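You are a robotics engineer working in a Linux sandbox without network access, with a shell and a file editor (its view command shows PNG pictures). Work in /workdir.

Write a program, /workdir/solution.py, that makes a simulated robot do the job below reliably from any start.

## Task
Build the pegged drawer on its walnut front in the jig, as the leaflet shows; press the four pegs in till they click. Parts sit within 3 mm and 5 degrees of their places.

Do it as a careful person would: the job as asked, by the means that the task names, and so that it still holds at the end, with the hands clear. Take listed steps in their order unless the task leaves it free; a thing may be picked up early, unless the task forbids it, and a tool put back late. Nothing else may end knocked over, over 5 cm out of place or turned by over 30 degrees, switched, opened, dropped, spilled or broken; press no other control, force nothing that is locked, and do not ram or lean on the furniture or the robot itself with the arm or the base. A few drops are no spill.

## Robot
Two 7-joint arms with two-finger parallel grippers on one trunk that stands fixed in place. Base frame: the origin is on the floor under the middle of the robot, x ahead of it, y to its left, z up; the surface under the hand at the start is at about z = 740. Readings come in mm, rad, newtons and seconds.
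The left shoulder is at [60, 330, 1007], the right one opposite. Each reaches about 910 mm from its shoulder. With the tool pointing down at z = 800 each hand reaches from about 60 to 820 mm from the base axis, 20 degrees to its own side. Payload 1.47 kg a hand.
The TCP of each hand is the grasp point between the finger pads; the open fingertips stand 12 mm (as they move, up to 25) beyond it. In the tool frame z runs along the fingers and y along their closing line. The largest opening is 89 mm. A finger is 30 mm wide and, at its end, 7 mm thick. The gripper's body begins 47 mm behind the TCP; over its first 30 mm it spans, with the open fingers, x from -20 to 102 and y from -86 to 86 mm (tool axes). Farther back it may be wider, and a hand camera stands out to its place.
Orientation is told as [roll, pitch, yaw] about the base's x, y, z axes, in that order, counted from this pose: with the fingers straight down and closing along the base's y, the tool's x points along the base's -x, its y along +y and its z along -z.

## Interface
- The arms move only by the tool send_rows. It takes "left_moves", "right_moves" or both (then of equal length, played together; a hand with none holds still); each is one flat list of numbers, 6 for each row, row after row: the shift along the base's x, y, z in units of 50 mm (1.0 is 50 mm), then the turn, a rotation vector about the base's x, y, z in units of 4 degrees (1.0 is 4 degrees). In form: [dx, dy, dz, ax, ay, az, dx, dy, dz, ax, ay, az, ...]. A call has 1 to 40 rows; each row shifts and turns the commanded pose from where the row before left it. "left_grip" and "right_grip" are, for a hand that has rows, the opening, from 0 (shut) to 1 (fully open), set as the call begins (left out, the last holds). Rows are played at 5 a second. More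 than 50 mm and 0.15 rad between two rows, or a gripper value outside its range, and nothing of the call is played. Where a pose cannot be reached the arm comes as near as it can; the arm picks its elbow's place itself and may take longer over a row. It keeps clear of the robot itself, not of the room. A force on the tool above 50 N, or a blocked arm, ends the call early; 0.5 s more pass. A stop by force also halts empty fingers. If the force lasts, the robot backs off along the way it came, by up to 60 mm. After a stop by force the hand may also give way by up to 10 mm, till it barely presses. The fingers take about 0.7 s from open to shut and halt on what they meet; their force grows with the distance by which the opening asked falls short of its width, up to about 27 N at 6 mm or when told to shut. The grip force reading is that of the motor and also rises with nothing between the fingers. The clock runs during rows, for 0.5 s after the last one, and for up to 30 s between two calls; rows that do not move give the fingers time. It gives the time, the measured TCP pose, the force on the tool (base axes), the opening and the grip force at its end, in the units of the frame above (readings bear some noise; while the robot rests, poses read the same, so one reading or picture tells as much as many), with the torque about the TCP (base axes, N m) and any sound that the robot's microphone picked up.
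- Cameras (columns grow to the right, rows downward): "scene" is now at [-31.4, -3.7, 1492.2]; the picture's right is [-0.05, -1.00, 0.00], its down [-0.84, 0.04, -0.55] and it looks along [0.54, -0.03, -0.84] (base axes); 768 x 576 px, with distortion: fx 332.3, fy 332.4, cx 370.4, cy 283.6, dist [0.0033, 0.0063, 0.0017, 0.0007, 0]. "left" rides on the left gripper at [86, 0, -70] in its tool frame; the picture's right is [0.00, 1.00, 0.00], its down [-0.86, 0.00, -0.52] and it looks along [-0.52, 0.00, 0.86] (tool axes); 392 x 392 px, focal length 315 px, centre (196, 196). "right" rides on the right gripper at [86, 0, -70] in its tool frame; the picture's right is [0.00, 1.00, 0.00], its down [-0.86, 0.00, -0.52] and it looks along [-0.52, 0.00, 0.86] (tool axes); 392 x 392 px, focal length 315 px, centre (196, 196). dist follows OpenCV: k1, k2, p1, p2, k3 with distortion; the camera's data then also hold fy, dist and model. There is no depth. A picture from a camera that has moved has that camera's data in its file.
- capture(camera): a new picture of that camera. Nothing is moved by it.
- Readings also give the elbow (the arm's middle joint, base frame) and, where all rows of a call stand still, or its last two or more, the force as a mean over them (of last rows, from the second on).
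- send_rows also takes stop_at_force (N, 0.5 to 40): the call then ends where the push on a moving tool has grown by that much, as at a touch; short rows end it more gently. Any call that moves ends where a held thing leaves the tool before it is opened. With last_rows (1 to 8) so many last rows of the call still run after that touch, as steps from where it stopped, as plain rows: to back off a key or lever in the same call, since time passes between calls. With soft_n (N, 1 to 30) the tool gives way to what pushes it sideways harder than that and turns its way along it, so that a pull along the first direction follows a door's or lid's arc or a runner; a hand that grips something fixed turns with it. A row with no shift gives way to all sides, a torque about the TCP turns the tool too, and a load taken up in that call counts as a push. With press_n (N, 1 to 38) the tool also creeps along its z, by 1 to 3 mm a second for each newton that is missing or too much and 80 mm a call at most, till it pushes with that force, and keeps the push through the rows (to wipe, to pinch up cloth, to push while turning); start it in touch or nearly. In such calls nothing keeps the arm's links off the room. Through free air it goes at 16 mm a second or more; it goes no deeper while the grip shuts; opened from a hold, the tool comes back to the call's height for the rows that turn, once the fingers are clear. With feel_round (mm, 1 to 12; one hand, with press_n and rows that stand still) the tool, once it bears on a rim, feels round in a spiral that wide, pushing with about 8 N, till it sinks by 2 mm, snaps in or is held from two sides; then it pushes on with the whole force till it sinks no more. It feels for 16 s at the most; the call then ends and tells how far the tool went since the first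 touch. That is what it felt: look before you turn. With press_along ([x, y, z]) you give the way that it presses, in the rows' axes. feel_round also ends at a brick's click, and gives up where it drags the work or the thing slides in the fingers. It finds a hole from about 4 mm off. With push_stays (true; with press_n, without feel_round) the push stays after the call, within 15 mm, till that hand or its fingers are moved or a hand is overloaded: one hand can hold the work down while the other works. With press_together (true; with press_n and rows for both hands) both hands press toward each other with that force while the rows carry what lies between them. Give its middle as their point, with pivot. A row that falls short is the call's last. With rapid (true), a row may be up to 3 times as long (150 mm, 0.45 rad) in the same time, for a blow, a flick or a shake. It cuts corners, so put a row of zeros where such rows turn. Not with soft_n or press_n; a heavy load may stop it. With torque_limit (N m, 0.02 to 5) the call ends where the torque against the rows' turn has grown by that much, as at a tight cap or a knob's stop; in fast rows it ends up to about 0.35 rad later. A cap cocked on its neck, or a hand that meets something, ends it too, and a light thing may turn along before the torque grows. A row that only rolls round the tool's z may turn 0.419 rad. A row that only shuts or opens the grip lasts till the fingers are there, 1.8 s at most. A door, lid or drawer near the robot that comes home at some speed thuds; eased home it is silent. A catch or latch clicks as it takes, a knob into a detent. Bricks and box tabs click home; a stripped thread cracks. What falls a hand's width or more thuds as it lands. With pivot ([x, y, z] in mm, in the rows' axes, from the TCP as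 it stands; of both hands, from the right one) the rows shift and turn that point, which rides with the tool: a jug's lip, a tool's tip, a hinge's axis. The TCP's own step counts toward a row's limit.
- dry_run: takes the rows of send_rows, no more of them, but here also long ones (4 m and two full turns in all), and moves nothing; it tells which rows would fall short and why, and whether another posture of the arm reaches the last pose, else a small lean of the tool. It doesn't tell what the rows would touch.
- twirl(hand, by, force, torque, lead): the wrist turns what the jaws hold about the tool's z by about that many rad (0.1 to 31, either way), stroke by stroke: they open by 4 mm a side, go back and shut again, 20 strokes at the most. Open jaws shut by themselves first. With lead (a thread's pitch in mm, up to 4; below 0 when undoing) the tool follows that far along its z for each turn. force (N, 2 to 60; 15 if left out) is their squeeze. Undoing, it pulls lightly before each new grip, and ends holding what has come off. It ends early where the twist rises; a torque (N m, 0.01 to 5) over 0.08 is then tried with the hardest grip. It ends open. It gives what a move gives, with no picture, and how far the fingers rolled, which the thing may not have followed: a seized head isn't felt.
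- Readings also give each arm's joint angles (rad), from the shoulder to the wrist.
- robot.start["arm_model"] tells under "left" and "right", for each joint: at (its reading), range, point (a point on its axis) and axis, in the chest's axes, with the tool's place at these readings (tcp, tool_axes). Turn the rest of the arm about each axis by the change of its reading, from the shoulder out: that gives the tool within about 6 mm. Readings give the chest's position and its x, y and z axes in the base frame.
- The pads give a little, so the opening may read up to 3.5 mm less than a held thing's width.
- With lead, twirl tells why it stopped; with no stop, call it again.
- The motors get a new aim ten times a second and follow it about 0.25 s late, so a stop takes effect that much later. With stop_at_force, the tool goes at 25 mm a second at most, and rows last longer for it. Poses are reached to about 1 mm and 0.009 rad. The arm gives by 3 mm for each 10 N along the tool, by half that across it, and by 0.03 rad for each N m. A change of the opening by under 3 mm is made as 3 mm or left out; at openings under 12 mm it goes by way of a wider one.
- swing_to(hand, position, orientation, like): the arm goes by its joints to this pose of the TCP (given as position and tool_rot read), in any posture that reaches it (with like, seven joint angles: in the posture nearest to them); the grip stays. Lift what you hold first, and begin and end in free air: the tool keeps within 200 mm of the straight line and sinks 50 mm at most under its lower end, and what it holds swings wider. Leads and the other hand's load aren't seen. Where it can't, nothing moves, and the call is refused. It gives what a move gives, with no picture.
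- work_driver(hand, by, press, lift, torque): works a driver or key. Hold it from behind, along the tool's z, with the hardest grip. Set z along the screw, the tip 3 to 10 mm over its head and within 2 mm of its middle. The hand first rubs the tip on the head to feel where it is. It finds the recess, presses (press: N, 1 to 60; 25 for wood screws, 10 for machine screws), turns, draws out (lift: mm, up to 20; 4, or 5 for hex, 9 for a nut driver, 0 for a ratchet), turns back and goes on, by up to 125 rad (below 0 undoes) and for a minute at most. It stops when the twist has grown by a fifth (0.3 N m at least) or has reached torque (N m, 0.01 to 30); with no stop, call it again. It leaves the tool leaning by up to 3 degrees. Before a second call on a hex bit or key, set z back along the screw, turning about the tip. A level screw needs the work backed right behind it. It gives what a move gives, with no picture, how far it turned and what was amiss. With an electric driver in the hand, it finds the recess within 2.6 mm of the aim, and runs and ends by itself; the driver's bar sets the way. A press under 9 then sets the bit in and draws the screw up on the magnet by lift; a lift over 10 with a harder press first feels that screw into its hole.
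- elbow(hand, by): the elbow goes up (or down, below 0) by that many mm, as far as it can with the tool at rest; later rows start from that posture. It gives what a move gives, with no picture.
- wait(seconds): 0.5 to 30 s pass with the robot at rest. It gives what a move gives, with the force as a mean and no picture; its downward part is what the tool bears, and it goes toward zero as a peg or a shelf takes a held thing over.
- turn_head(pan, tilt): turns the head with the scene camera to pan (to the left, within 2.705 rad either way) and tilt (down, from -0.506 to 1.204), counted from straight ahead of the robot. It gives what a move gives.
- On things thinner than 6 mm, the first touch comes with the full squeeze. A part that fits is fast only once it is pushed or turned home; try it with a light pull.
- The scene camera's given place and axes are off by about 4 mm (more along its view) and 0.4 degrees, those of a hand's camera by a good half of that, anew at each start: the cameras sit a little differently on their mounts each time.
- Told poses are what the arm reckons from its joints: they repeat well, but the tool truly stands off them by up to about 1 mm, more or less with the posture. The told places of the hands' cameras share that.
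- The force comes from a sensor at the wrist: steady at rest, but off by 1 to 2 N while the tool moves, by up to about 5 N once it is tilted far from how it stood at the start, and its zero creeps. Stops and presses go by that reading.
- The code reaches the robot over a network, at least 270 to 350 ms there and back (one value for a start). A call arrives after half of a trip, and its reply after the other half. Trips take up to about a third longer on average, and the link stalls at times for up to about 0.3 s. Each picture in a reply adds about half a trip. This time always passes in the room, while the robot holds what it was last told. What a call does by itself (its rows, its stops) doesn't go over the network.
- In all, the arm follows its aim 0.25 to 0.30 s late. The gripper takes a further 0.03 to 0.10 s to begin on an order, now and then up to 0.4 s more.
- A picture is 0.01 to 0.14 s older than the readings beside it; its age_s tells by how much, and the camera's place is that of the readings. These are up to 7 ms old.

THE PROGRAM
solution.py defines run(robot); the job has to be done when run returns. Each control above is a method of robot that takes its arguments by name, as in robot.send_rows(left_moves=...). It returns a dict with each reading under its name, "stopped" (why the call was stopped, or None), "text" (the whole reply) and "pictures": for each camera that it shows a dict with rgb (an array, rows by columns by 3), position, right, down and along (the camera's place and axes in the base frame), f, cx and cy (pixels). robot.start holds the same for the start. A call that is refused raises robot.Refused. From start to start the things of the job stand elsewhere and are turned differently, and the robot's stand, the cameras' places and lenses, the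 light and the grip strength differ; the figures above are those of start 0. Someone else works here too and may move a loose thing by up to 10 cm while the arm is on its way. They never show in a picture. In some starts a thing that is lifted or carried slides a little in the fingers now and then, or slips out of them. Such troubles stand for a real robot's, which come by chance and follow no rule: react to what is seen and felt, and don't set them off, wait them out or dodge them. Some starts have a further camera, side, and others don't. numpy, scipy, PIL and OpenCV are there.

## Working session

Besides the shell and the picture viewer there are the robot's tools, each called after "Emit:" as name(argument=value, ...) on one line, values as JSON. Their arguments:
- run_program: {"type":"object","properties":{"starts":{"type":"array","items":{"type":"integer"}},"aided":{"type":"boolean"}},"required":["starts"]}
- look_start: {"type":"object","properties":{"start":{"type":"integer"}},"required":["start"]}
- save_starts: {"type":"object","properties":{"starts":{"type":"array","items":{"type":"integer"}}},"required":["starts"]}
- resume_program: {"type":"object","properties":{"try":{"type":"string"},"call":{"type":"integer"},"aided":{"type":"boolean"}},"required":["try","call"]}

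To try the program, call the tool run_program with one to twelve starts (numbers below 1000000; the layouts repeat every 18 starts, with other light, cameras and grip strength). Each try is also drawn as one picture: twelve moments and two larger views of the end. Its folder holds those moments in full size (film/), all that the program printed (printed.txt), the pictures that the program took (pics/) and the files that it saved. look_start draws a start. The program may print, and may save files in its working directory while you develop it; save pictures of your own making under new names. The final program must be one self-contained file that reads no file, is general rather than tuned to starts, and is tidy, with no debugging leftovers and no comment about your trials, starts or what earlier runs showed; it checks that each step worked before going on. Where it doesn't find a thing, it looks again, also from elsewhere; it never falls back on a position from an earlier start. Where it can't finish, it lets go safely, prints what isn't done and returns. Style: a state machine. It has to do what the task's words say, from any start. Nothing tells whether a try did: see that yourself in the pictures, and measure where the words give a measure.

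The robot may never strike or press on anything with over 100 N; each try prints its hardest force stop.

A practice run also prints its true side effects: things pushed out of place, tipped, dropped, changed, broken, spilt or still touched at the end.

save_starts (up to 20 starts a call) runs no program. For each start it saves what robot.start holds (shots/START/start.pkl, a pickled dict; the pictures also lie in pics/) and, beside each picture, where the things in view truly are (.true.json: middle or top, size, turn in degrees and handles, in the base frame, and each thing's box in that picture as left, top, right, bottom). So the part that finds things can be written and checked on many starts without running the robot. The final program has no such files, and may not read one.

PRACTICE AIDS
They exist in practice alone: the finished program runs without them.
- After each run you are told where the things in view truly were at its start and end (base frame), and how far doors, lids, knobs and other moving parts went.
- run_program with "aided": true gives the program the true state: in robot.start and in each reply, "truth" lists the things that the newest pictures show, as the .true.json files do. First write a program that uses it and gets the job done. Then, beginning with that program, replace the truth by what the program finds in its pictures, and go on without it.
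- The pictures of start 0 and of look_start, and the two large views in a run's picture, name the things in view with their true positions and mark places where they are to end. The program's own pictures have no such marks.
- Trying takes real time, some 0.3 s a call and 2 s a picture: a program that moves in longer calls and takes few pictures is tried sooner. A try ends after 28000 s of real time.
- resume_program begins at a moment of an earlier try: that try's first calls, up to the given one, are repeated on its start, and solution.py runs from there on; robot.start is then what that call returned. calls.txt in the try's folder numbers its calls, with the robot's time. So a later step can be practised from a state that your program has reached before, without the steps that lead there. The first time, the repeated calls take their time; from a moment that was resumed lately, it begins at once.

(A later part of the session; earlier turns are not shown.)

```bash
cd /workdir; cat src/e_cell.py
```

```text
# ---------------------------------------------------------------- what is on the table

# How far a body may be off along and about its axes, by how it is supported.
FIXED = np.array([0.01, 0.01, 0.01, 0.001, 0.001, 0.001])
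LYING = np.array([3, 3, 0.7, 0.2, 0.2, 2])
STANDING = np.array([1, 1, 0.5, 1, 0.6, 0.7])
HELD = np.array([3, 1, 3, 0.4, 2.5, 0.4])


def from_direction(wanted):
    """A viewpoint cost that prefers the camera in that direction from its target."""
    return lambda pose, direction: angle_between(direction, wanted) / 15


class Cell:
    """The robot and what is known of the things before it. A body whose pose is None has not been found."""

    def __init__(self, robot):
        self.robot, self.reading = robot, robot.start
        self.arms = [Arm(self, 'left'), Arm(self, 'right')]
        self.head_mount = self.extent = None
        self.table = Body('table', Block((-500, 1500, -1200, 1200, -1000, TABLE)), Pose())
        self.columns = [Body('arm base', Block((-85, 85, -85, 85, -270, 0)), Pose(arm.chain.shoulder)) for arm in self.arms]
        self.front = Body('front', FRONT)
        self.sides = {way: Body(f'{name} side', SIDES[way]) for way, name in ((1, 'left'), (-1, 'right'))}
        self.back, self.bottom = Body('back', BACK), Body('bottom', BOTTOM)
        self.pegs = [Body('peg', PEG) for _ in range(4)]
        self.side_stand, self.bottom_stand = Body('side stand', SIDE_STAND), Body('bottom stand', BOTTOM_STAND)
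        self.rack, self.leaflet = Body('rack', RACK), Body('leaflet', LEAFLET)
        self.haze = []      # room that the arms keep out of while a part in it is not yet measured

    def parts(self):
        return [*self.sides.values(), self.back, self.bottom, *self.pegs]

    def jig(self):
        return [Body('jig', shape, self.front.pose @ Pose(-30 * Z)) for shape in (JIG, *JIG_BARS)]

    def bodies(self):
        bodies = [self.table, *self.columns, self.front, self.side_stand, self.bottom_stand, self.rack, self.leaflet, *self.parts()]
        if self.front.pose:
            bodies += self.jig()
        if self.extent is not None:
            bodies.append(Body('rail', RAIL, Pose((self.extent[1, 0], self.extent[:, 1].mean(), TABLE))))
        if self.leaflet.pose:
            bodies.append(Body('prop', LEAFLET_PROP, self.leaflet.pose @ LEAFLET_LEAN.inverse()))
        return [body for body in bodies if body.pose]

    def things(self, but=()):
        """The bodies that stand on the table."""
        return [body for body in self.bodies() if body is not self.table and body not in but]

    def nearest_arms(self, point):
        return sorted(self.arms, key=lambda arm: norm(point - arm.chain.shoulder))

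    def head_view(self, pan=0.0, tilt=0.98):
        """A picture of the head camera, with both arms out of its way."""
        for arm in self.arms:
            arm.park()
        if norm(np.subtract(self.reading['head pan, tilt'], (pan, tilt))) > 0.02:
            self.reading = self.robot.turn_head(pan=pan, tilt=tilt)
        picture = self.robot.capture(camera='scene')['pictures']['scene']
        note('picture', 'scene', picture, self)
        return View(picture, self.head_mount, [body for arm in self.arms for body in arm.bodies()])

    def hand_view(self, target, distance, direction, arm=None, marks=None):
        """A picture of the target from about that direction, by the given or else the nearer hand."""
        for arm in [arm] if arm else self.nearest_arms(target):
            if norm((arm.other().pose().p - target)[:2]) < 350:
                arm.other().park()
            try:
                pose = arm.viewpoint(target, distance, from_direction(direction), marks=marks)
            except Trouble:
                continue
            arm.travel(pose, OPEN)
            return arm.look()
        raise Trouble('neither hand can get a view')

    def look_round(self, target, distance):
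        """Pictures of the target by both hands, each from its own side."""
        views = []
        for arm in self.arms:
            try:
                arm.travel(arm.viewpoint(target, distance, from_direction(raised_direction(130 * arm.way, 45))), OPEN)
                views.append(arm.look())
            except Trouble:
                arm.park()
        return views

    def on_table(self, points, margin=0):
        return ((points[:, :2] > self.extent[0] + margin) & (points[:, :2] < self.extent[1] - margin)).all()

    def refit(self, views, body, slack, yaw_slack=4.0, play=LYING, riders=(), others=()):
        """Fit a body that has at most shifted and turned on its support; tells how well the pictures agree."""
        others = [*self.things(), *others]
        step = max(norm(view.pose.p - body.middle()) for view in views) / 250
        yaw_step = np.degrees(step / body.size() * 2.5)
        centre = body.middle()
        search(views, [body, *riders], others, Pose(centre), {0: (slack, step), 1: (slack, step), 5: (yaw_slack, yaw_step)})
        foot = np.append(body.middle()[:2], body.corners()[:, 2].min())
        adjust(views, {body: (placed(foot, heading(body.pose.R[:, 0])), play)}, others, (3, 2, 1.5, 1.5))
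        share, count = agreement(views, body, others)
        note('fitted', self, views)
        note('refit', body.name, body.pose, share, count)
        return share if count >= 15 else 0.0

    def credible(self, views, part, least):
        """Whether the pictures show the part's colour, and that share of its edges, where it is thought to be."""
        others = self.things([part])
        (share, count), (own, other) = agreement(views, part, others), colouring(views, part, others)
        note('credible', part.name, share, count, own, other)
        coloured = own > 0.25 and other < 0.3 if part.shape is PEG else own > 0.3 and other < 0.12
        return count >= 15 and share > least and coloured

    def refit_lying(self, views, part, slack):
        play = LYING * (1, 1, 1, 1, 1, 250 / part.size())
        self.refit(views, part, slack, 140 * slack / part.size(), play)
        search(views, [part], self.things(), part.pose, {part.long_axis(): (part.size() / 3.5, 1)}, np.full(6, 0.0005))
        return self.refit(views, part, 1, 140 / part.size(), play)

    def view_stand(self, stand):
        """A close picture of a fixture, which is fitted again with the parts that stand in it."""
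        height, distance, elevation = {self.side_stand: (112, 270, 55), self.bottom_stand: (115, 320, 45), self.rack: (30, 200, 60)}[stand]
        view = self.hand_view(stand.pose(height * Z), distance, raised_direction(180, elevation))
        before = stand.pose
        riders = [(part, before.inverse() @ part.pose) for part in self.parts()
                  if part.pose and part.upright() and stand.distance(part.pose((0, 0, part.shape.low[2] + 5))) < 0]
        if stand.rest:
            stand.pose = stand.rest
        else:
            share = self.refit([view], stand, 18, play=LYING * (1, 1, 0.1, 0.1, 0.1, 1), riders=[part for part, _ in riders])
            stand.pose, stand.rest = stand.pose if share > 0.45 else before, stand.pose if share > 0.7 else None
        for part, place in riders:
            part.pose = stand.pose @ place
        return view

    def view_rack(self, pegs, slots):
        """Put the pegs, as far as they go, in those of the rack's slots in which a peg is seen."""
        for peg in pegs:
            peg.pose = None
        view = self.view_stand(self.rack)
        poses = [self.rack.pose @ slot for slot in slots]
        for peg, pose in zip(pegs, [pose for pose in poses if colouring([view], Body('peg', PEG, pose), self.things())[0] > 0.4]):
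            peg.pose = pose

    def views_of_table(self, near):
        """A picture of the head camera, then close ones of the whole table, first where the head does not see it."""
        view = self.head_view()
        yield view
        unseen = grid(self.extent[0] + 20, self.extent[1] - 20, 25)
        unseen = unseen[np.all([body.distance(unseen) > 3 for body in self.things()], axis=0)]
        worth = np.where(view.shows(unseen + 5 * Z, self.things()), 0.1, 1) / (150 + norm(unseen - near)) ** 2 + (norm(unseen - near) < 35)
        neighbours = norm(unseen[:, None] - unseen) < 150
        for _ in range(16):
            if not worth.any():
                return
            patch = neighbours[(neighbours @ worth).argmax()] & (worth > 0)
            middle = np.average(unseen[patch], 0, worth[patch])
            try:
                view = self.hand_view(middle, 380, Z, marks=unseen[patch] + 5 * Z)
            except Trouble:
                worth[patch] = 0
                continue
            worth[view.shows(unseen + 5 * Z, self.things()) | (norm(unseen - middle) < 40)] = 0
            yield view

    def strays(self, view, part):
        """What the view shows of the part's colour on the table that no known thing accounts for."""
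        mat = Block((*(self.extent + [[12], [-12]]).T.ravel(), TABLE - 1, TABLE), colour='mat')
        return Strays(view, part.shape.colour, [Body('mat', mat, Pose()), *self.things([part])])

    def fit_loose(self, views, part, lead):
        """Fit a part that is roughly known, whichever way round it lies; tells whether one way round has that lead over the others."""
        others, size, fits = self.things([part]), part.size(), []
        least = 0.55 if part.shape is PEG else 0.62 if len(views) > 1 else 0.8
        for pose, free in itertools.product(flips(part), (False, True)[:len(views)]):
            part.pose = pose
            if free:
                frame, slew = Pose(part.middle(), pose.R), np.where(np.arange(3) == part.long_axis(), 6, 400 / size)
                search(views, [part], others, frame, {axis: (4, 1) for axis in range(3)})
                adjust(views, {part: (frame, np.append((3, 3, 3), slew))}, others, (5, 4, 3, 2, 1.5, 1.5))
            else:
                part.pose = rested(part)
                self.refit_lying(views, part, size / 40 + 4)
            if clearance(part.skin(), others) > (-30 if free else -3.5) and self.credible(views, part, least):
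                fits.append((support(views, part, others) * (0.9 if free else 1), part.pose))
        note('lies', part.name, [round(fit[0]) for fit in fits])
        if not fits:
            return False
        best, part.pose = max(fits, key=lambda fit: fit[0])
        note('fitted', self, views)
        note('lies', part.pose)
        return all(best >= lead * merit or pose.near(part.pose, np.inf, 120) for merit, pose in fits)

    def examine(self, part, strays, point, looks):
        """Look at what may be the part from that many sides, and from more till it is clear how it lies; returns its pose, or None."""
        seen, size, found = [strays], part.size(), None
        for azimuth, elevation, lead in ((180, 90, 1.15), (120, 50, 1.15), (240, 50, 1.1), (0, 60, 1)):
            self.haze = [Body('haze', Block((-size / 2, size / 2) * 2 + (-size, size * 0.75)), Pose(point))]
            part.pose = None
            try:
                view = self.hand_view(point, 170 + 0.6 * size, raised_direction(azimuth, elevation))
            except Trouble:
                continue
            finally:
                self.haze = []
            seen.append(self.strays(view, part))
            if len(seen) == 2 and view.shows(point[None] + 5 * Z, self.things()) and not len(seen[1].toward(point, size + 40)):
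                break
            part.pose = cover(seen, part.shape, point, self.bodies())
            point = part.middle()
            if self.fit_loose([strays.view for strays in seen[1:]], part, lead):
                found = part.pose
                if len(seen) > looks:
                    break
        return found

    def locate(self, part, looks=1):
        """Find a part that lies loose, on the table or on other things."""
        near, part.pose, ruled_out = (part.pose or self.front.pose).p, None, []
        for view in self.views_of_table(near):
            strays = self.strays(view, part)
            for point in strays.blobs(part.shape)[:3]:
                if all(norm(point - other) > part.size() / 3 for other in ruled_out):
                    note('blob', part.name, point)
                    part.pose = self.examine(part, strays, point, looks)
                    if part.pose:
                        return
                    ruled_out.append(point)
        raise Trouble(f'cannot find the {part.name}')

    def spot_leaflet(self, view, known):
        """Like spot, for the leaflet. The floor can have its colour, so a likely place must also show its edges."""
        spots = grid(self.extent[0] + (0, 100), self.extent[1] - 100, 12)
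        for _ in range(8):
            pose, score = spot(view, LOOKS['leaflet'], span(30, 6), spots, known)
            if not pose:
                break
            leaflet = Body('leaflet', LEAFLET, pose @ LEAFLET_LEAN)
            if self.refit([view], leaflet, 70, 10, others=known) > 0.42:
                return leaflet.pose @ LEAFLET_LEAN.inverse(), 1.0
            spots = spots[norm(spots - pose.p) > 80]
        return None, 0.0

    def survey(self):
        """Find the jig, the stands with their parts, the rack and the leaflet with the head camera."""
        found, self.leaflet.pose = {}, None
        for pan, tilt in ((0, 0.98), (0.4, 1.05), (-0.4, 1.05), (0, 0.75)):
            view = self.head_view(pan, tilt)
            self.extent = table_extent(view) if self.extent is None else self.extent
            for name in LOOKS:
                if name not in found:
                    known = [Body(other, shape, pose @ place) for other, pose in found.items() for shape, place, _ in LOOKS[other]]
                    pose, score = (self.spot_leaflet(view, known) if name == 'leaflet' else
                                   spot(view, LOOKS[name], span(15, 5), grid(*self.extent, 5), known))
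                    note('spot', name, pose, score)
                    if score > 0.6:
                        found[name] = pose
            if len(found) == len(LOOKS):
                break
        else:
            raise Trouble(f'cannot find the {" or the ".join(name for name in LOOKS if name not in found)}')
        self.front.pose, self.leaflet.pose = found['jig'] @ Pose(30 * Z), found['leaflet'] @ LEAFLET_LEAN
        self.side_stand.pose, self.bottom_stand.pose, self.rack.pose = found['side stand'], found['bottom stand'], found['rack']
        self.bottom.pose = self.bottom_stand.pose @ BOTTOM_SLOT
        for way, side in self.sides.items():
            side.pose = self.side_stand.pose @ SIDE_SLOTS[way]

    def calibrate(self, attempt):
        """Measure the front with each hand from several sides; that also shows how the hands' cameras sit."""
        poses, pictures, mounts = [], [], []
        for arm in self.arms:
            arm.mount, views, azimuth = Pose(), [], heading(self.front.pose.p - arm.chain.shoulder) + wrap(100 * attempt) / 6
            for yaw, slant in zip(azimuth + arm.way * np.array([50, 140, 220, 300]), (30, 5, 40, 5)):
                def cost(pose, direction):
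                    return abs(wrap(tilt_and_yaw(pose)[1] - yaw)) / 20 + abs(angle_between(direction, Z) - slant) / 10
                arm.travel(arm.viewpoint(self.front.pose.p, 250, cost), OPEN)
                views.append(arm.look())
            mounts.append(calibrate(views, self.front, self.things([self.front])))
            share = min(agreement([view], self.front, self.things(), ends)[0] for view in views for ends in (False, True))
            note('calibrated', arm.name, self.front.pose, mounts[-1], share)
            if share < 0.5 or abs(self.front.pose.p[2] - TABLE - 30) > 3.5:
                raise Trouble(f'the {arm.name} camera does not show the front clearly')
            poses.append(self.front.pose)
            pictures.append(views)
            arm.park()
        if not poses[0].near(poses[1], 4, 1.2):
            raise Trouble('the hands see the front in different places')
        middle = poses[0].blend(poses[1], 0.5)
        self.front.pose = placed(middle.p, heading(middle.R[:, 0]))
        for arm, views, mount in zip(self.arms, pictures, mounts):
            arm.mount = mount @ adjust(views, {self.front: (self.front.pose, FIXED)}, self.things(), mount_play=MOUNT_PLAY)

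    def align_head(self):
        """Find from the measured jig how the head camera sits, and correct what was found with it."""
        self.head_mount = None
        view = self.head_view()
        told, seen = view.pose, [Body('front', FRONT, self.front.pose), *self.jig()]
        search([view], seen, [], self.front.pose, {0: (26, 1.3), 1: (26, 1.3)})
        error = self.front.pose.p - seen[0].pose.p
        view.place(told + error)
        adjust([view], {body: (body.pose, FIXED) for body in [self.front, *self.jig()]}, (), (2, 1.5, 1.5), MOUNT_PLAY)
        self.head_mount = told.inverse() @ view.pose
        note('head', self.head_mount)
        self.extent = table_extent(view)
        for body in (self.side_stand, self.bottom_stand, self.rack, self.leaflet, *self.parts()):
            body.pose = body.pose and body.pose + error
        self.refit([view], self.leaflet, 20, 3)

    def measure(self, arm, partners, watcher, focus, slid):
        """Fit the held part and the parts that it is to join, in the pictures of its hand and of the watching one.

        Where the part may have slid in the fingers, or is not seen where it was, it is searched for first.
        A slide along its length shows only at its ends.
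        """
        part, tool, others, size = arm.load, arm.pose(), self.things(), arm.load.size()
        views = [arm.look()] + ([watcher.look()] if watcher else [])
        for body in partners:
            body.pose = body.rest or body.pose
        freedom = {body: (body.pose, FIXED if body is self.front else STANDING * 0.6) for body in partners}
        grip, closing = tool @ Pose(15 * Z), tool.R[:, 1]
        upright = Pose(grip.p, np.array([unit(np.cross(closing, Z)), closing, unit(Z - closing[2] * closing)]).T)
        far = {0: (size / 2.5, 2), 2: (size / 4, 2), 4: (1200 / size + 9, 180 / size)}
        near = {0: (max(5, size / 20), 1), 2: (size / 11, 1), 4: (600 / size + 3, 100 / size)}
        fine = {0: (2, 0.5), 2: (4, 0.5)}

        def fit(slide, searches):
            part.pose = tool @ arm.grasp + slide
            for ranges in searches:
                search(views, [part], others, upright, ranges, np.array([0.006, 0, 0.002, 0, 0.003, 0]) * (ranges is near))
                adjust(views, {part: (grip, HELD), **freedom}, others, (3, 2, 1.5, 1.5), focus=focus)
            return support(views, part, others) - norm(slide) / 8, part.pose

        for searches in ([{}], [near, fine], [far, near, fine])[slid:]:
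            part.pose, slides = tool @ arm.grasp, []
            if near in searches:
                adjust(views, freedom, others, (4, 3, 2))
                slides = [-drop * Z for drop in (4, 8, 12, -4)] if part.shape is PEG else [
                    slide for way, reach in zip(upright.R.T, (size / 3.5, 2.5, size / 3.5))
                    for slide in likely_slides(views, part, others, way, reach)]
            _, part.pose = max((fit(slide, searches) for slide in [0 * Z, *slides]), key=lambda result: result[0])
            if slides:
                adjust(views, {part: (grip, HELD), **freedom}, others, (1.5, 1.5), focus=focus)
            note('fitted', self, views)
            note('measure', part.name, part.pose, len(searches) + 10 * len(slides), 'in hand moved', (tool @ arm.grasp).inverse() @ part.pose)
            ends_seen = near in searches or part.shape is PEG or agreement(views, part, others, ends=True)[0] > 0.45
            if ends_seen and self.credible(views, part, 0.45 if part.shape is PEG else 0.57):
                return arm.hold(part)
        part.pose = tool @ arm.grasp
        raise Trouble(f'cannot see how the {part.name} sits in the fingers')
```

```bash
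cd /workdir; cat src/f_job.py | sed -n 1,400p
```

```text
# ---------------------------------------------------------------- fitting the parts

class Grip:
    """A hold on a part. In the given frame the pads hold a point, the tool leans about its closing line,
    and the fingers' lowest corners reach that far below the point."""

    def __init__(self, cost, point, reach, yaw, lean, thickness, gap=10, frame=Pose()):
        pose = tool_at((0, 0, 0), yaw, lean * level(yaw + 90))
        across, _, along = -pose.R[2]
        inset = min(FINGER, reach / max(abs(across), 1e-6)) / 2
        pad = (np.sign(across) * (FINGER / 2 - inset), 0, fingertip(thickness) - (reach - inset * abs(across)) / along)
        self.pose = frame @ (pose + (point - pose(pad)))
        self.cost, self.thickness, self.opening = cost, thickness, thickness + 2 * gap


def slant(tool):
    """A cost for not pointing straight down."""
    tilt = angle_between(tool.R[:, 2], -Z)
    return tilt / 45 + (tilt / 45) ** 2 if tilt < 58 else np.inf


DITHER = [(0, 0), (0, 0), (0, 0), (1, 1), (-1, -1), (-1, 1), (1, -1), (2, 0), (-2, 0), (0, 2), (0, -2), (0, 0)]


class Fitting:
    """The work of putting one part in its place."""

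    lift = approach = None      # how far the part is lifted; from how far the fingers come
    hover = 30                  # how far over its place the part is first held
    spins = (0 * Z,)            # the turns that leave the part as it is
    lies = ()                   # the turns after which it can rest on the table
    holds = (0,)                # where along its length, from its middle, it may be held when it lies; the best first
    tips = ()                   # the turns from which it topples back, when it is let go on an edge
    gap = 9                     # how far the open fingers stand off it
    margin = 2                  # how far they keep off other things; this grows when they are blocked
    wobble = STANDING           # how far the part may be off where it stands
    heights = (0,)              # about how far over its place it may stick, and still be pressed home
    leans = 0                   # how far it may then lean
    loose = np.inf              # from this height on it is only caught on a rim, and can be lifted off

    def __init__(self, cell, part):
        self.cell, self.part = cell, part
        self.arm = self.grip = self.origin = self.watcher = self.post = None
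        self.done = self.clicked = False
        self.setbacks = 0
        self.tried = []         # an arm, a tool pose with which it has been at the part, and a cost for doing so again

    def reluctance(self, arm, tool):
        return sum(cost for other, pose, cost in self.tried if other is arm and tool.near(pose, 25, 35))

    def go_to(self, tool, approach, opening):
        """Bring the hand to the pose from which it approaches the part. If it cannot get there, that way is not tried again."""
        self.tried.append([self.arm, tool, np.inf])
        self.arm.travel(approach, opening)
        self.tried[-1][-1] = 4

    def burden(self, arm, poses, opening, limit, margin=0):
        """A cost for holding the tool at the poses, or infinity if it is impossible or above the limit."""
        if min(map(arm.chain.spare, poses)) < 12:
            return np.inf
        obstacles = self.cell.things([self.part]) + arm.other().parked + [Body('table', self.cell.table.shape, Pose((1 - margin) * Z))]
        room, strain = np.inf, 0.0
        for pose in poses:
            room = min(room, arm.room(pose, opening, obstacles) - margin)
            strain = max(strain, arm.chain.strain(pose) if room > -0.5 else np.inf)
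            if strain >= limit:
                return np.inf
        return strain + 2 / (room + 1)

    def plan(self, places=None):
        """Choose the hand and the grip that can take the part and bring it to the places; tells whether there is one."""
        part, screens = self.part, self.cell.things([self.part])
        spins, places = [Pose(R=turn(spin)) for spin in self.spins], places or self.places()
        best, least, skin = None, np.inf, part.skin()
        options = [(grip.cost + slant(part.pose @ grip.pose) + min(slant(places[0] @ spin @ grip.pose) for spin in spins), grip)
                   for grip in self.grips()]
        options = [(cost + norm(part.pose.p - arm.chain.shoulder) / 150 + self.reluctance(arm, part.pose @ grip.pose), arm, grip)
                   for cost, grip in options if cost < np.inf for arm in self.cell.arms]
        for cost, arm, grip in sorted(options, key=lambda option: option[0]):
            if cost >= least:
                break
            tool = part.pose @ grip.pose
            poses = [tool @ Pose(-share * self.approach * Z) for share in (0, 0.4, 1)] + [tool + self.lift * Z]
            cost += self.burden(arm, poses, grip.opening, least - cost, self.margin)
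            if cost < least:
                cost += 5 * max(0, 0.5 - arm.sight(poses[2], skin[norm(skin - tool.p) < 70], screens))
            for spin in spins if cost < least else ():
                tools = [place @ spin @ grip.pose for place in places]
                tools.append(min(tools, key=lambda pose: pose.p[2]) @ Pose(-self.approach * Z))
                total = cost + norm(tool.way_to(tools[0])[1]) / 360
                total += self.burden(arm, tools, grip.opening, least - total) if slant(tools[0]) < np.inf else np.inf
                if total < least:
                    best, least = (arm, grip, spin), total
        if best:
            self.arm, self.grip, spin = best
            part.pose, self.grip.pose = part.pose @ spin.inverse(), spin @ self.grip.pose
            note('plan', part.name, self.arm.name, least, self.grip.pose)
        return bool(best)

    def grips(self):
        """Grips across the part, from any face that is not turned down."""
        shape, pose, grips = self.part.shape, self.part.pose, []
        for along, up, way in itertools.product(range(3), range(3), (1, -1)):
            axes = np.eye(3)[along], np.cross(way * np.eye(3)[up], np.eye(3)[along]), way * np.eye(3)[up]
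            length, width, height = abs(np.array(axes)) @ (shape.high - shape.low)
            if along != up and width < 75 and way * pose.R[2, up] > -0.3:
                frame, reach = Pose((shape.low + shape.high) / 2, np.array(axes).T), min(height / 2, 15)
                holds = self.holds if length > 100 else (0,)
                grips += [Grip(abs(hold - holds[0]) / 15 + 1 - way * pose.R[2, up], (hold, 0, height / 2 - reach), reach - 1.2,
                               yaw, lean, width, self.gap, frame)
                          for hold in holds for yaw in (0, 180) for lean in span(60, 7.5)]
        return [grip for grip in grips if slant(pose @ grip.pose) < np.inf
                and shape.distance(grip.pose(gripper_points(grip.opening))).min() > 4]

    def resting_places(self):
        """Free poses on the table from which the part can be taken for fitting."""
        cell, part = self.cell, self.part
        others, spots = cell.things([part]), grid(cell.extent[0] + 40, cell.extent[1] - 40, 25)
        free = np.min([body.distance(spots + 5 * Z) for body in others], axis=0)
        costs = norm(spots - part.pose.p) / 400 + norm(spots - cell.front.pose.p) / 200 + 8 * np.exp(-free / (30 + part.size() / 2))
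        for _ in range(7):
            spot = spots[costs.argmin()]
            costs[norm(spots - spot) < 140] = np.inf
            for lie, yaw in itertools.product([part.pose.R, *map(turn, self.lies)], (0, 90, -90, 180, 45, -45, 135, -135)):
                laid = Body(part.name, part.shape, placed(spot, yaw) @ Pose(R=lie))
                laid.pose = rested(laid) + (spot - laid.middle()) * (1, 1, 0)
                if cell.on_table(laid.skin(), 12) and clearance(laid.skin(), others) > 15:
                    now, part.pose = part.pose, laid.pose
                    handy, part.pose = self.plan(), now
                    if handy:
                        yield laid

    def plan_shift(self):
        """Plan to lay the part down where it can be taken for fitting, or else to let it topple there; returns that pose, or None."""
        places = self.resting_places() if self.plan([self.part.pose]) else []
        for tips, places in zip(([0 * Z], self.tips), itertools.tee(places)):
            for laid in places:
                for target in (tipped(laid, tip) for tip in tips):
                    if self.plan([target, target + self.lift * Z]):
                        return target
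        return None

    def escapes(self):
        """The headings along which the part can slide to where it lies more freely, each with a cost and a length."""
        cell, others, skin = self.cell, self.cell.things([self.part]), self.part.pose(self.part.shape.skin(5))
        lengths = np.arange(0, 300, 6)
        for way in range(0, 360, 10):
            trail = skin + lengths[:, None, None] * level(way)
            low, high = (np.min([body.distance(trail + height * Z).min(1) for body in others], axis=0) for height in (0, 120))
            free = np.cumprod((low > min(low[0], 3) - 1.5 - np.minimum(lengths / 20, 2.5)) & [cell.on_table(points, 25) for points in trail])
            costs = np.where(free * (lengths > 25), 60 / (low.clip(0) + 5) + 150 / (high.clip(0) + 15) + lengths / 40, np.inf)
            if costs.min() < np.inf:
                yield way, costs.min(), min(lengths[costs.argmin()], 50 + self.part.size() / 4)

    def nudge(self):
        """Push the part along the table with shut fingers, away from what keeps them from gripping it."""
        cell, part, options = self.cell, self.part, []
        skin = part.pose(part.shape.skin(3))
        floor = skin[:, 2].min()
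        tilts = [0 * Z] + [size * level(way) for size in (18, 35) for way in range(0, 360, 90)]
        for way, cost, length in self.escapes():
            frame = placed(np.append(part.middle()[:2], floor + 1.5), way)
            ahead, across, _ = frame.local(skin[skin[:, 2] < floor + 15]).T
            for twist, tilt, aside in itertools.product((0, 90, 180, 270), tilts, (0, 4, -4, 10, -10)):
                tool = tool_at((0, 0, 0), twist, tilt)
                points = tool(gripper_points(0))
                tip = points[points[:, 2] < points[:, 2].min() + 6]
                met = abs(across - aside) < np.ptp(tip[:, 1]) / 2
                if met.any():
                    reach = points[points[:, 2] < tip[:, 2].min() + 14, 0].max()
                    tool = frame @ (tool + (ahead[met].min() - 4 - reach, aside - tip[:, 1].mean(), -tip[:, 2].min()))
                    poses = [tool + 30 * Z] + [tool + share * (length + 4) * level(way) for share in np.linspace(0, 1, 7)]
                    price = cost + abs(aside) / 8 + 20 / np.ptp(tip[:, 1]) + norm(tilt) / 20
                    options += [(price + norm(tool.p - arm.chain.shoulder) / 150 + self.reluctance(arm, tool), arm, poses) for arm in cell.arms]
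        self.arm, (above, start, *_, end) = self.easiest(options, f'neither hand can get at the {part.name} as it lies')
        self.go_to(start, above, 0)
        if not self.arm.feel(start, 4, 4) or self.arm.pose().near(start, 2.5, 2):
            self.arm.feel(end, 8, 4)
        self.arm.line(self.arm.aim + 30 * Z + 3 * unit(start.p - end.p), 8)

    def easiest(self, options, excuse):
        """Of options (cost, arm, poses) for shut fingers, the arm and the poses of the best that is possible."""
        best, least = None, np.inf
        for cost, arm, poses in sorted(options, key=lambda option: option[0]):
            if cost < least:
                cost += self.burden(arm, poses, 0, least - cost)
            if cost < least:
                best, least = (arm, poses), cost
        if best is None:
            raise Trouble(excuse)
        return best

    def watch(self):
        """Put the other hand where its camera sees the joint while the part is brought to it."""
        other, (points, cost, distance) = self.arm.other(), self.sight()
        if self.watcher is other and other.pose().near(self.post, 3, 2):
            return
        poses = self.places() + ([] if self.arm.load else [self.part.pose + self.lift * Z])
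        ahead = [body for pose in poses for body in self.arm.bodies(pose @ self.grip.pose, self.grip.opening)]
        ahead += [Body('path', self.part.shape, pose) for pose in poses]
        marks = np.vstack([point + 12 * np.vstack([np.eye(3), -np.eye(3)[:2]]) + 3 * Z for point in points])
        self.watcher = None
        try:
            self.post = other.viewpoint(np.mean(points, axis=0), distance, cost, ahead, marks)
            other.travel(self.post, OPEN)
            self.watcher = other
        except Trouble as trouble:
            note('no watcher', trouble)
            other.park()

    def confirm(self, view):
        """Fit the part again where it waits to be taken; tells whether it is there, as far as the view can show that."""
        cell, part, before = self.cell, self.part, self.part.pose
        if len(outline(view, part, cell.things())[0]) < 25:
            return True
        if part.upright() and part.shape is not BACK:
            cell.refit([view], part, 3, 1, self.wobble)
        else:
            cell.refit_lying([view], part, 4)
        return part.pose.near(before, 8, 12) and cell.credible([view], part, 0.45 if part.shape is PEG else 0.62)

    def locate(self):
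        """Look for the part all over the table, the more closely the more setbacks it has had."""
        self.cell.locate(self.part, 1 + self.setbacks // 3)

    def find_in_stand(self, stand, slot):
        """Look for the part in its stand, and else all over the table."""
        last, self.part.pose = self.part.pose, stand.pose @ slot
        if not (last and last.near(self.part.pose, 90, 180) and self.confirm(self.cell.view_stand(stand))):
            self.part.pose = last
            self.locate()

    def seen_in_place(self, views, heights):
        """Whether the views show the part in its place, or stuck at about one of the heights over it."""
        cell, part, last, fits = self.cell, self.part, self.part.pose, []
        for height in heights if views else ():
            part.pose = self.place() + height * Z
            if len(heights) > 1:
                search(views, [part], cell.things(), self.rim(), {2: (2 + heights[1] / 2, 0.7), 3: (self.leans, 3), 4: (self.leans, 3)})
            freedom = {body: (body.pose, FIXED if body is cell.front else STANDING) for body in [part, *self.partners()]}
            adjust(views, freedom, cell.things())
            above = np.clip(part.pose.p[2] - self.place().p[2], 0, 1.15 * heights[-1])
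            if part.pose.near(self.place() + above * Z, 2.5, 3 + self.leans * (above > 14)) and cell.credible(views, part, 0.5):
                fits.append((support(views, part, cell.things()), part.pose))
        part.pose = max(fits, key=lambda fit: fit[0])[1] if fits else last
        note('fitted', cell, views)
        note('in place', part.name, [round(fit[0]) for fit in fits], self.place().inverse() @ part.pose)
        return bool(fits)

    def look_at_place(self):
        """Pictures of the part's place, from beyond where the part may stick out of it."""
        part, last = self.part, self.part.pose
        part.pose = self.place() + self.heights[-1] * Z
        try:
            return self.cell.look_round(self.place()((part.shape.high[2] - 2) * Z), 150 + 0.6 * part.size())
        finally:
            part.pose = last

    def found_in_place(self):
        """Look whether a part that has left the fingers near its place has gone in there."""
        last = self.part.pose
        near = self.origin and last and norm((last.p - self.place().p)[:2]) < 40
        return bool(near) and self.seen_in_place(self.look_at_place(), self.heights)

    def caught(self):
        return self.part.pose.p[2] > self.place().p[2] + self.loose

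    def take(self):
        """Grip the part as planned, after a last look at it from just above, and lift it."""
        arm, part, grip = self.arm, self.part, self.grip
        approach = grip.pose @ Pose(-self.approach * Z)
        self.go_to(part.pose @ grip.pose, part.pose @ approach, grip.opening)
        if not self.confirm(arm.look()):
            raise Trouble(f'the {part.name} is not where it was')
        self.origin, goal = part.pose, part.pose @ grip.pose
        arm.line(part.pose @ approach)
        blocked = arm.feel(goal, 6, 4) and not arm.pose().near(goal, 2.5, 2)
        if blocked or not -3.5 < arm.shut() - grip.thickness < max(1.7, grip.thickness / 10):
            self.margin = min(self.margin + 2 * blocked, 4)
            self.let_go()
            raise Trouble(f'the fingers missed the {part.name}')
        tool = arm.pose()
        part.pose = tool @ Pose((goal.local(tool.p) * (-1, 0, -1))) @ grip.pose.inverse()
        arm.hold(part)
        arm.line(tool + self.lift * Z, 8)

    def measure(self, key, slid=False):
        """See how the part sits in the fingers, most exactly near its key point."""
        self.cell.measure(self.arm, self.partners(), self.watcher, self.part.pose(key), slid)

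    def bring(self, pose, key):
        """Carry the part over the pose given by the function, see how it hangs, and come down to just above."""
        arm = self.arm
        arm.travel(arm.carrying(pose() + (self.hover + 15 * bool(self.setbacks)) * Z))
        self.watch()
        self.measure(key, slid=True)
        if norm((self.part.pose(key) - pose()(key))[:2]) > 4:
            arm.line(arm.carrying(pose() + 0.6 * self.hover * Z), 8)
        arm.settle(arm.carrying(pose() + 4 * Z))
        self.measure(key)

    def enter(self, pose, key, depth, dither=(0.3, 0.3)):
        """Lower the key point by depth below the pose where it meets the rim; if it catches, lift, aim anew and retry."""
        arm = self.arm
        for offset in DITHER:
            shift = self.cell.front.pose.R @ np.append(np.multiply(offset, dither), 0)
            arm.settle(arm.carrying(pose() + shift + 2.5 * Z))
            arm.send(arm.steps(arm.carrying(pose() + shift - depth * Z)))
            self.measure(key)
            miss = self.part.pose(key) - pose()(key)
            note('enter', self.part.name, miss, arm.read('wrist_force'))
            if miss[2] < -0.55 * depth:
                return
            arm.send(arm.steps(arm.aim + (depth + 2.5) * Z))
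            self.measure(key)
        raise Trouble(f'the {self.part.name} does not go in')

    def let_go(self):
        arm = self.arm
        arm.open(self.grip.opening)
        arm.line(arm.pose() @ Pose(-self.approach * Z), 10)

    def put_down(self, pose):
        """Set the held part down softly at that pose and let go; draw well back from one that is to topple."""
        arm = self.arm
        arm.travel(arm.carrying(pose + self.lift * Z))
        arm.feel(arm.carrying(pose - 2 * Z), 4)
        self.let_go()
        if not pose.near(rested(self.part), np.inf, 10 + 200 / self.part.size()):
            arm.glide(arm.aim @ Pose(-self.part.size() / 2 * Z))

    def push(self, forces):
        """Press the part's top down with shut fingers; tells whether it snapped home or got there."""
        top, home = (pose(self.part.shape.high * Z) for pose in (self.part.pose, self.place()))
        options = []
        for arm, lean, twist in itertools.product(self.cell.arms, (0, 10, -10, 20, -20), span(180, 30)):
            tool = Grip(0, top, 0, tilt_and_yaw(arm.pose())[1] + twist, lean, 0).pose
            options.append((abs(lean) / 3 + abs(twist) / 90 + 2.5 * (arm is not self.arm), arm, [tool + 15 * Z, tool + (home - top)]))
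        self.arm, (above, _) = self.easiest(options, f'neither hand can get at the {self.part.name} to press it')
        arm, contact = self.arm, above.local(top + 15 * Z)
        arm.travel(above, 0)
        snapped, left = False, -np.inf
        if arm.feel(above + (home[2] - top[2] - 21) * Z, 4, 3):
            snapped = arm.press(contact, forces, home - 3 * Z)
            left = arm.pose()(contact)[2] - home[2]
        arm.send(arm.straight(arm.aim + 30 * Z, 10))
        arm.aim = arm.pose()
        note('pushed', self.part.name, snapped, left)
        self.clicked = snapped and -6 < left < 2.5
        return self.clicked or -4 < left < self.proud

    def press(self):
        """Most parts need no pressing."""

    def sits(self):
        """Whether the hands' cameras show the part in its place, as they stand or else from better places."""
        views = [arm.look() for arm in self.cell.arms if not arm.pose().near(arm.home, 5, 5)]
        return self.seen_in_place(views, (0,)) or self.seen_in_place(self.look_at_place(), (0,))


class SideFitting(Fitting):
    lift, approach, hover = 75, 55, 50
    lies, tips, holds = (90 * X, -90 * X), (45 * Z, -45 * Z), (45, 60, 30, 15, 0)

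    def __init__(self, cell, way):
        super().__init__(cell, cell.sides[way])
        self.way = way

    def place(self):
        return self.cell.front.pose @ Pose((5, self.way * PITCH, -HOUSING_DEPTH))

    def places(self):
        return [self.place(), self.place() + (HOUSING_DEPTH + self.hover) * Z]

    def partners(self):
        return [self.cell.front]

    def find(self):
        self.find_in_stand(self.cell.side_stand, SIDE_SLOTS[self.way])

    def grips(self):
        deep = [Grip(-2, (0, 0, SHOULDER - 25), 15, yaw, lean, 15) for yaw in (0, 180) for lean in span(40, 10)]
        return deep + super().grips()

    def sight(self):
        return [self.place()(HOUSING_DEPTH * Z)], from_direction(raised_direction(125 * self.arm.other().way, 36)), 190

    def seat(self):
        arm, foot = self.arm, np.zeros(3)
        self.bring(lambda: self.place() + HOUSING_DEPTH * Z, foot)
        arm.settle(arm.carrying(self.place() + (HOUSING_DEPTH + 3) * Z))
        arm.feel(arm.carrying(self.place() - 2 * Z), 5)
        if self.part.pose.p[2] > self.place().p[2] + 3:
            arm.feel_round(3, 10)
        self.measure(foot)
        note('side', self.place().inverse() @ self.part.pose)
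        if self.part.pose.p[2] > self.place().p[2] + 2.5:
            raise Trouble(f'the {self.part.name} does not go into its housing')
```

```bash
cd /workdir; cat src/f_job.py | sed -n 400,640p; cat src/g_run.py
```

```text
            raise Trouble(f'the {self.part.name} does not go into its housing')
        self.let_go()


class BackFitting(Fitting):
    lift, approach = 30, 45
    lies, tips = (0 * X,), (45 * Y, -45 * Y, 78 * X, -78 * X)
    holds = (0, 10, -10, 20, -20, 30, -30, 45, -45, 60, -60, 102, -102)

    def __init__(self, cell):
        super().__init__(cell, cell.back)

    def shoulder(self, way):
        """The point of a side that the middle of the back's housing comes to rest on."""
        return self.cell.sides[way].pose((-8, 0, SHOULDER))

    def place(self):
        left, right = self.shoulder(1), self.shoulder(-1)
        return placed((left + right) / 2 + 10 * Z, heading(left - right) - 90)

    def places(self):
        return [self.place(), self.place() + (5 + self.hover) * Z]

    def partners(self):
        return [self.cell.front, *self.cell.sides.values()]

    def find(self):
        if self.setbacks or not self.part.pose:
            self.locate()

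    def sight(self):
        return [self.place()((-35, way * PITCH, -10)) for way in (1, -1)], from_direction(raised_direction(180, 35)), 260

    def seat(self):
        """One housing goes onto its side first; that end then steers the other. Last, the holes are lined up."""
        arm, first = self.arm, self.arm.other().way
        short = -1.5 * self.cell.front.pose.R[:, 0]

        def key(way):
            return np.array([0, way * PITCH, -15])

        def entry(way, roll):
            pose = self.place().turned(self.cell.front.pose.R @ (-first * roll, 0, 0))
            return pose + (self.shoulder(way) + short - pose(key(way)))

        self.bring(lambda: entry(first, 2.0), key(first))
        self.enter(lambda: entry(first, 2.0), key(first), 3.5, (0, 0.3))
        for offset in DITHER:
            shift = 0.3 * offset[1] * self.cell.front.pose.R[:, 1]
            arm.send(arm.steps(arm.carrying(entry(-first, 1.7) + shift + 2.5 * Z)))
            arm.send(arm.steps(arm.carrying(entry(-first, 0) + shift - 3.8 * Z), 1.5))
            self.measure(key(-first))
            miss = self.part.pose(key(-first)) - self.shoulder(-first)
            note('second end', miss, self.part.pose(key(first)) - self.shoulder(first), arm.read('wrist_force'))
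            if miss[2] < -2:
                break
        else:
            raise Trouble('the back does not go onto the second side')
        beyond = 0.3
        for _ in range(6):
            for height in (2.5, -1):
                arm.send(arm.steps(arm.carrying(self.place() @ Pose((beyond, 0, height))), 1.7))
            self.measure(np.zeros(3))
            gap = -min(self.place().local(self.part.pose(key(way)))[0] for way in (1, -1))
            note('gap', gap, beyond)
            if gap < 0.6:
                break
            beyond += 0.4 * gap
        else:
            raise Trouble('the back does not come into line with the sides')
        self.let_go()


class PegFitting(Fitting):
    lift, approach, hover = 40, 30, 20
    spins = [spin * Z for spin in range(0, 360, 30)]
    lies, heights, leans, gap, margin = (90 * Y,), (0, 7, 14, 21), 9, 6.5, 0
    wobble = np.array([1, 1, 0.4, 1, 1, 0.01])
    proud, loose = 0.3, 15.5

    def __init__(self, cell, peg, way, row):
        super().__init__(cell, peg)
        self.way, self.row = way, row

    def rim(self):
        """The mouth of the back's hole."""
        return self.cell.back.pose @ Pose((self.row + 3, self.way * PITCH, 0))

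    def socket(self):
        """The mouth of the side's hole under it."""
        return self.cell.sides[self.way].pose((self.row - 5, 0, SHOULDER))

    def place(self):
        return self.rim() @ Pose(-PEG_SHANK * Z)

    def places(self):
        return [self.rim() - 11 * Z, self.rim() + self.hover * Z]

    def partners(self):
        return [self.cell.front, *self.cell.sides.values(), self.cell.back]

    def find(self):
        """Take the pegs of the rack first, but none from a slot where that has failed; they are all alike."""
        cell, last = self.cell, self.part.pose
        slots = [slot for slot in RACK_SLOTS[::-self.way]
                 if all(norm(tool(20 * Z) - cell.rack.pose(slot(33 * Z))) > 17 for _, tool, _ in self.tried)]
        cell.view_rack([self.part] + [peg for peg in cell.pegs if peg is not self.part and not peg.rest], slots)
        if not self.part.pose:
            self.part.pose = last
            self.locate()
            if cell.back.distance(self.part.pose(12 * Z)) < -2:
                raise Trouble('the peg that is seen already sticks in the back')

    def grips(self):
        """By the head. To shift a peg that lies against something, also nearer to its tip, or by its ends."""
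        pose, head = self.part.pose, np.array([0, 0, 33])
        if self.part.upright():
            return [Grip(0, head, 6.7, yaw, lean, 13, self.gap) for yaw in range(0, 360, 30) for lean in span(30, 15)]
        frame, reach = pose.inverse() @ placed(pose(head), heading(pose.R[:, 2])), min(5.8, pose(head)[2] - TABLE - 1.3)
        grips = [Grip(0, 0 * X, reach, yaw, lean, 13, self.gap, frame) for yaw in (0, 180) for lean in span(60, 10)]
        grips += [Grip(2, -12 * X, reach, yaw, 0, 13, self.gap, frame) for yaw in (0, 180)]
        return grips + [Grip(2 + abs(aside) / 12, (-14, aside, 0), reach, yaw + twist, 0, PEG_LENGTH, self.gap, frame)
                        for aside in span(12, 4) for yaw in (90, -90) for twist in span(6, 6) if abs(pose.R[2, 2]) < 0.3]

    def sight(self):
        closing = (self.rim() @ self.grip.pose).R[:, 1]

        def cost(pose, direction):
            return abs(angle_between(direction, Z) - 60) / 15 + abs(abs(wrap(2 * (heading(direction) - heading(closing)))) / 2 - 55) / 25
        return [self.rim().p], cost, 170

    def seat(self):
        """The peg goes through the back and draws it into line with the side. If the fingers have room, they push it on till it holds."""
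        arm, peg, tip = self.arm, self.part, np.zeros(3)
        self.bring(self.rim, tip)
        self.enter(self.rim, tip, 4)
        socket = self.socket()
        way = np.append((socket - self.rim().p)[:2], socket[2] - peg.pose.p[2])
        meeting, room = arm.aim + way, clearance(arm.pose()(gripper_points(arm.load_width)), self.partners()) + way[2] - 1
        if room < 4.5:
            arm.feel(meeting - room * Z, 5)
            note('socket shallow', room)
            return self.let_go()
        for offset in DITHER[2:8]:
            aside = np.append(np.multiply(offset, 0.7), 0)
            arm.send(arm.steps(meeting + aside + 3 * Z))
            arm.feel(meeting + aside - 4.5 * Z, 5)
            if peg.pose.p[2] > socket[2] - 3.5:
                arm.press(arm.grasp.p, (7, 11, 15), np.append(peg.pose.p[:2], socket[2] - 4))
            note('socket', peg.pose.p - socket, socket - self.rim().p, room)
            if peg.pose.p[2] < socket[2] - 2.5:
                break
        self.let_go()

    def press(self):
        if not self.push(range(8, 39, 5)):
            raise Trouble('the peg does not click home')

    def sits(self):
        """A click at the right height tells that as well as a picture."""
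        if self.clicked:
            self.part.pose = self.place()
        return self.clicked or super().sits()


class BottomFitting(Fitting):
    lift, approach = 45, 50
    spins = (0 * Z, 180 * Z, 180 * X, 180 * Y)
    holds, gap, heights = (0, 20, -20, 40, -40, 60, -60, 75, -75), 10, range(0, 161, 32)
    wobble = STANDING * (1, 1, 1, 0.3, 3, 1)
    proud, loose = 2.5, 30

    def __init__(self, cell):
        super().__init__(cell, cell.bottom)

    def place(self):
        return self.cell.front.pose @ Pose((29, 0, 83))

    def slot(self, way):
        """The middle of a groove's mouth, as deep in as the bottom reaches."""
        return self.cell.sides[way].pose((24, -2 * way, 171))

    def rim(self):
        left, right = self.slot(1), self.slot(-1)
        return placed((left + right) / 2 + 89 * Z, heading(left - right) - 90)

    def places(self):
        return [self.rim(), self.rim() + (self.hover + 5) * Z, self.place() + 35 * Z]

    def partners(self):
        return [self.cell.front, *self.cell.sides.values(), self.cell.back]

    def find(self):
        self.find_in_stand(self.cell.bottom_stand, BOTTOM_SLOT)

    def sight(self):
        way = self.arm.other().way
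        return [self.slot(way)], from_direction(raised_direction(135 * way, 40)), 200

    def seat(self):
        """One corner goes into its groove first, then the other; the bottom slides the last bit by itself."""
        arm, first = self.arm, self.arm.other().way

        def key(way):
            return np.array([0, way * 105.5, -89])

        def entry():
            pose = self.rim().turned(self.cell.front.pose.R @ (-first * 2.0, 0, 0))
            return pose + (self.slot(first) - first * 1.0 * self.cell.front.pose.R[:, 1] - pose(key(first)))

        self.bring(entry, key(first))
        self.enter(entry, key(first), 4, (0.3, 0))
        for offset in DITHER:
            shift = 0.3 * offset[0] * self.cell.front.pose.R[:, 0]
            touched = arm.feel(arm.carrying(self.rim() + shift - 7 * Z), 4)
            self.measure(key(-first))
            miss = self.part.pose(key(-first)) - self.slot(-first)
            note('second corner', touched, miss, self.part.pose(key(first)) - self.slot(first))
            if miss[2] < -5:
                break
            arm.line(arm.carrying(entry() - 4 * Z), 3)
        else:
            raise Trouble('the bottom does not go into the second groove')
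        arm.feel(arm.carrying(self.place() + 28 * Z), 6, 4)
        self.measure(np.zeros(3))
        if self.part.pose.p[2] > self.place().p[2] + 50:
            raise Trouble('the bottom sticks in the grooves')
        self.let_go()

    def press(self):
        if not self.push((6, 11)):
            raise Trouble('the bottom does not go all the way down')


# ---------------------------------------------------------------- the state machine

class State(enum.Enum):
    SURVEY = enum.auto()    # find the fixtures and calibrate the cameras
    CHOOSE = enum.auto()    # pick the leaflet's next step
    FIND = enum.auto()      # measure where its part is
    SHIFT = enum.auto()     # lay a part that lies awkwardly down elsewhere, or push it there
    TAKE = enum.auto()
    SEAT = enum.auto()
    PRESS = enum.auto()
    CHECK = enum.auto()
    RECOVER = enum.auto()   # get clear after a trouble and decide where to go on
    FINISH = enum.auto()    # let go, park the arms and report
    END = enum.auto()


class Job:
    """Each state is a method that does its step and names the next state."""

    PATIENCE = 14   # setbacks with one part before giving up

    def __init__(self, robot):
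        self.cell = cell = Cell(robot)
        holes = itertools.product(PEG_ROWS, (-1, 1))
        self.fittings = [SideFitting(cell, -1), SideFitting(cell, 1), BackFitting(cell),
                         *(PegFitting(cell, peg, way, row) for peg, (row, way) in zip(cell.pegs, holes)), BottomFitting(cell)]
        self.fitting = self.fittings[0]
        self.failed = None

    def run(self):
        state = State.SURVEY
        while state is not State.END:
            try:
                state = getattr(self, state.name.lower())()
            except (Trouble, self.cell.robot.Refused) as trouble:
                print(f'{state.name.lower()}: {trouble}')
                note('TROUBLE', trouble)
                self.fitting.setbacks += 1
                self.failed = self.failed if state is State.RECOVER else state
                state = State.RECOVER
            if state in (State.RECOVER, State.SHIFT) and self.fitting.setbacks > self.PATIENCE:
                state = State.FINISH

    def survey(self):
        cell = self.cell
        cell.survey()
        cell.calibrate(self.fitting.setbacks)
        cell.align_head()
        cell.view_rack(cell.pegs, RACK_SLOTS)
        cell.view_stand(cell.bottom_stand)
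        cell.locate(cell.back)
        return State.CHOOSE

    def choose(self):
        for self.fitting in self.fittings:
            if not self.fitting.done:
                return State.FIND
        return State.FINISH

    def find(self):
        fitting = self.fitting
        if fitting.found_in_place():
            return State.TAKE if self.failed is State.PRESS and fitting.caught() and fitting.plan() else State.PRESS
        fitting.find()
        return State.TAKE if fitting.plan() else State.SHIFT

    def shift(self):
        fitting = self.fitting
        target = fitting.plan_shift()
        if target:
            fitting.take()
            fitting.put_down(target)
        else:
            fitting.nudge()
        fitting.setbacks += 1
        return State.FIND

    def take(self):
        self.fitting.watcher = None
        self.fitting.watch()
        self.fitting.take()
        return State.SEAT

    def seat(self):
        self.fitting.seat()
        return State.PRESS

    def press(self):
        self.fitting.press()
        return State.CHECK

    def check(self):
        fitting = self.fitting
        if not fitting.sits():
            raise Trouble(f'the {fitting.part.name} does not sit right')
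        fitting.done, fitting.part.rest = True, fitting.part.pose
        return State.CHOOSE

    def recover(self):
        """Lift the hand clear. A held part is tried again, or now and then put back to be gripped anew."""
        fitting, arm = self.fitting, self.fitting.arm
        if self.failed is State.SURVEY:
            return State.SURVEY
        if arm and arm.pose().p[2] < 1000:
            arm.feel(arm.aim + 20 * Z, 10, 4)
        if arm and arm.load:
            if self.failed is not State.SHIFT and fitting.setbacks % 3:
                return State.SEAT
            fitting.put_down(fitting.origin)
        return State.FIND

    def finish(self):
        for arm in self.cell.arms:
            try:
                if arm.load:
                    self.fitting.put_down(self.fitting.origin)
                arm.park()
            except (Trouble, self.cell.robot.Refused) as trouble:
                print(f'finish: {trouble}')
        missing = [fitting.part.name for fitting in self.fittings if not fitting.done]
        print(f'Not done: {", ".join(missing)}.' if missing else 'The drawer is built.')
        return State.END


def run(robot):
    Job(robot).run()
```

```bash
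cd /workdir; ls tries | tail -15 2>/dev/null || ls; cat dev/log.sh; cat dev/after.sh; W=170 dev/after.sh 140 'cannot see how' 22 6 1
```

```text
#!/bin/bash
# log.sh start [all|pattern]: the last log of that start
d=$(ls -d /workdir/runs/*_start$1 | tail -1); echo $d
if [ -z "$2" ]; then grep -v "^  " $d/log.txt; else grep -E "$2" $d/log.txt; fi | cut -c1-${W:-200} | sed 's/  */ /g; s/\[ /[/g'
#!/bin/bash
# after.sh start regex before after [nth]: compact log round the nth match
d=$(ls -d /workdir/runs/*_start$1 | tail -1); n=$(grep -nE "$2" $d/log.txt | sed -n "${5:-1}p" | cut -d: -f1)
sed -n "$((n-$3)),$((n+$4))p" $d/log.txt | grep -vE "${X:-^refit|^credible}" | sed 's/  */ /g; s/q=\[[^]]*\]//; s/\[ /[/g; s/ t=[0-9.]*//' | cut -c1-${W:-130}
 send r p=[405.3 -127.1 770.5] tilt=[10.1 28. ] yaw=-19.5 F=[1.0, -0.6, 1.4] w=12.3  
 send r p=[405.2 -127.1 810.6] tilt=[10.1 28. ] yaw=-19.5 F=[1.0, -1.0, 1.1] w=12.3  
 send r p=[584.7 -71.4 1005.3] tilt=[-49.3 -23. ] yaw=-65.2 F=[0.6, -0.3, 1.7] w=12.3  
 pic 98 right
 pic 99 left
measure peg [594.65 -94.95 968.64 -1.66 -1.06 -0.25] 42 in hand moved [0.05 -2.4 1.39 -1.34 -0.73 -0.04]
 send r p=[584.4 -72. 973.4] tilt=[-48.2 -22. ] yaw=-65.1 F=[0.7, -0.3, 1.5] w=12.3  
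 pic 100 right
 pic 101 left
measure peg [593.64 -93.07 935.69 1.36 0.64 -0.32] 1 in hand moved [-0.03 1.79 -0.41 1.92 0.67 0.01]
 send r p=[584.1 -71.2 971.1] tilt=[-49.9 -22.9] yaw=-65.3 F=[0.7, -0.2, 1.7] w=12.3  
 send r p=[584.1 -71.1 964.5] tilt=[-49.8 -23. ] yaw=-65.1 F=[0.6, -0.2, 1.6] w=12.3  
 pic 102 right
 pic 103 left
measure peg [594.24 -93.5 928.26 0.68 0.14 -0.27] 1 in hand moved [0.24 -0.28 0.69 0.93 0.52 0. ]
measure peg [593.85 -94.17 928.34 3.05 1.19 -0.31] 42 in hand moved [-0.15 -0.96 0.76 3.29 1.58 -0.05]
measure peg [598.87 -104.43 930.43 -4.46 -2.59 -0.29] 43 in hand moved [4.94 -11.2 2.78 -4.2 -2.22 -0. ]
TROUBLE cannot see how the peg sits in the fingers
 send r p=[584.2 -71.4 984.8] tilt=[-49.8 -22.9] yaw=-65.3 F=[0.6, -0.3, 1.4] w=12.3  
 send r p=[583.7 -71.9 1005.2] tilt=[-49.5 -23.4] yaw=-64.7 F=[0.8, -0.6, 1.5] w=12.3  
 pic 104 right
 pic 105 left
measure peg [594.26 -96.1 968.14 -2.07 -1.28 0.2 ] 42 in hand moved [0.44 -2.26 -0.09 -1.95 -0.88 -0.01]ls: cannot access 'tries': No such file or directory
```

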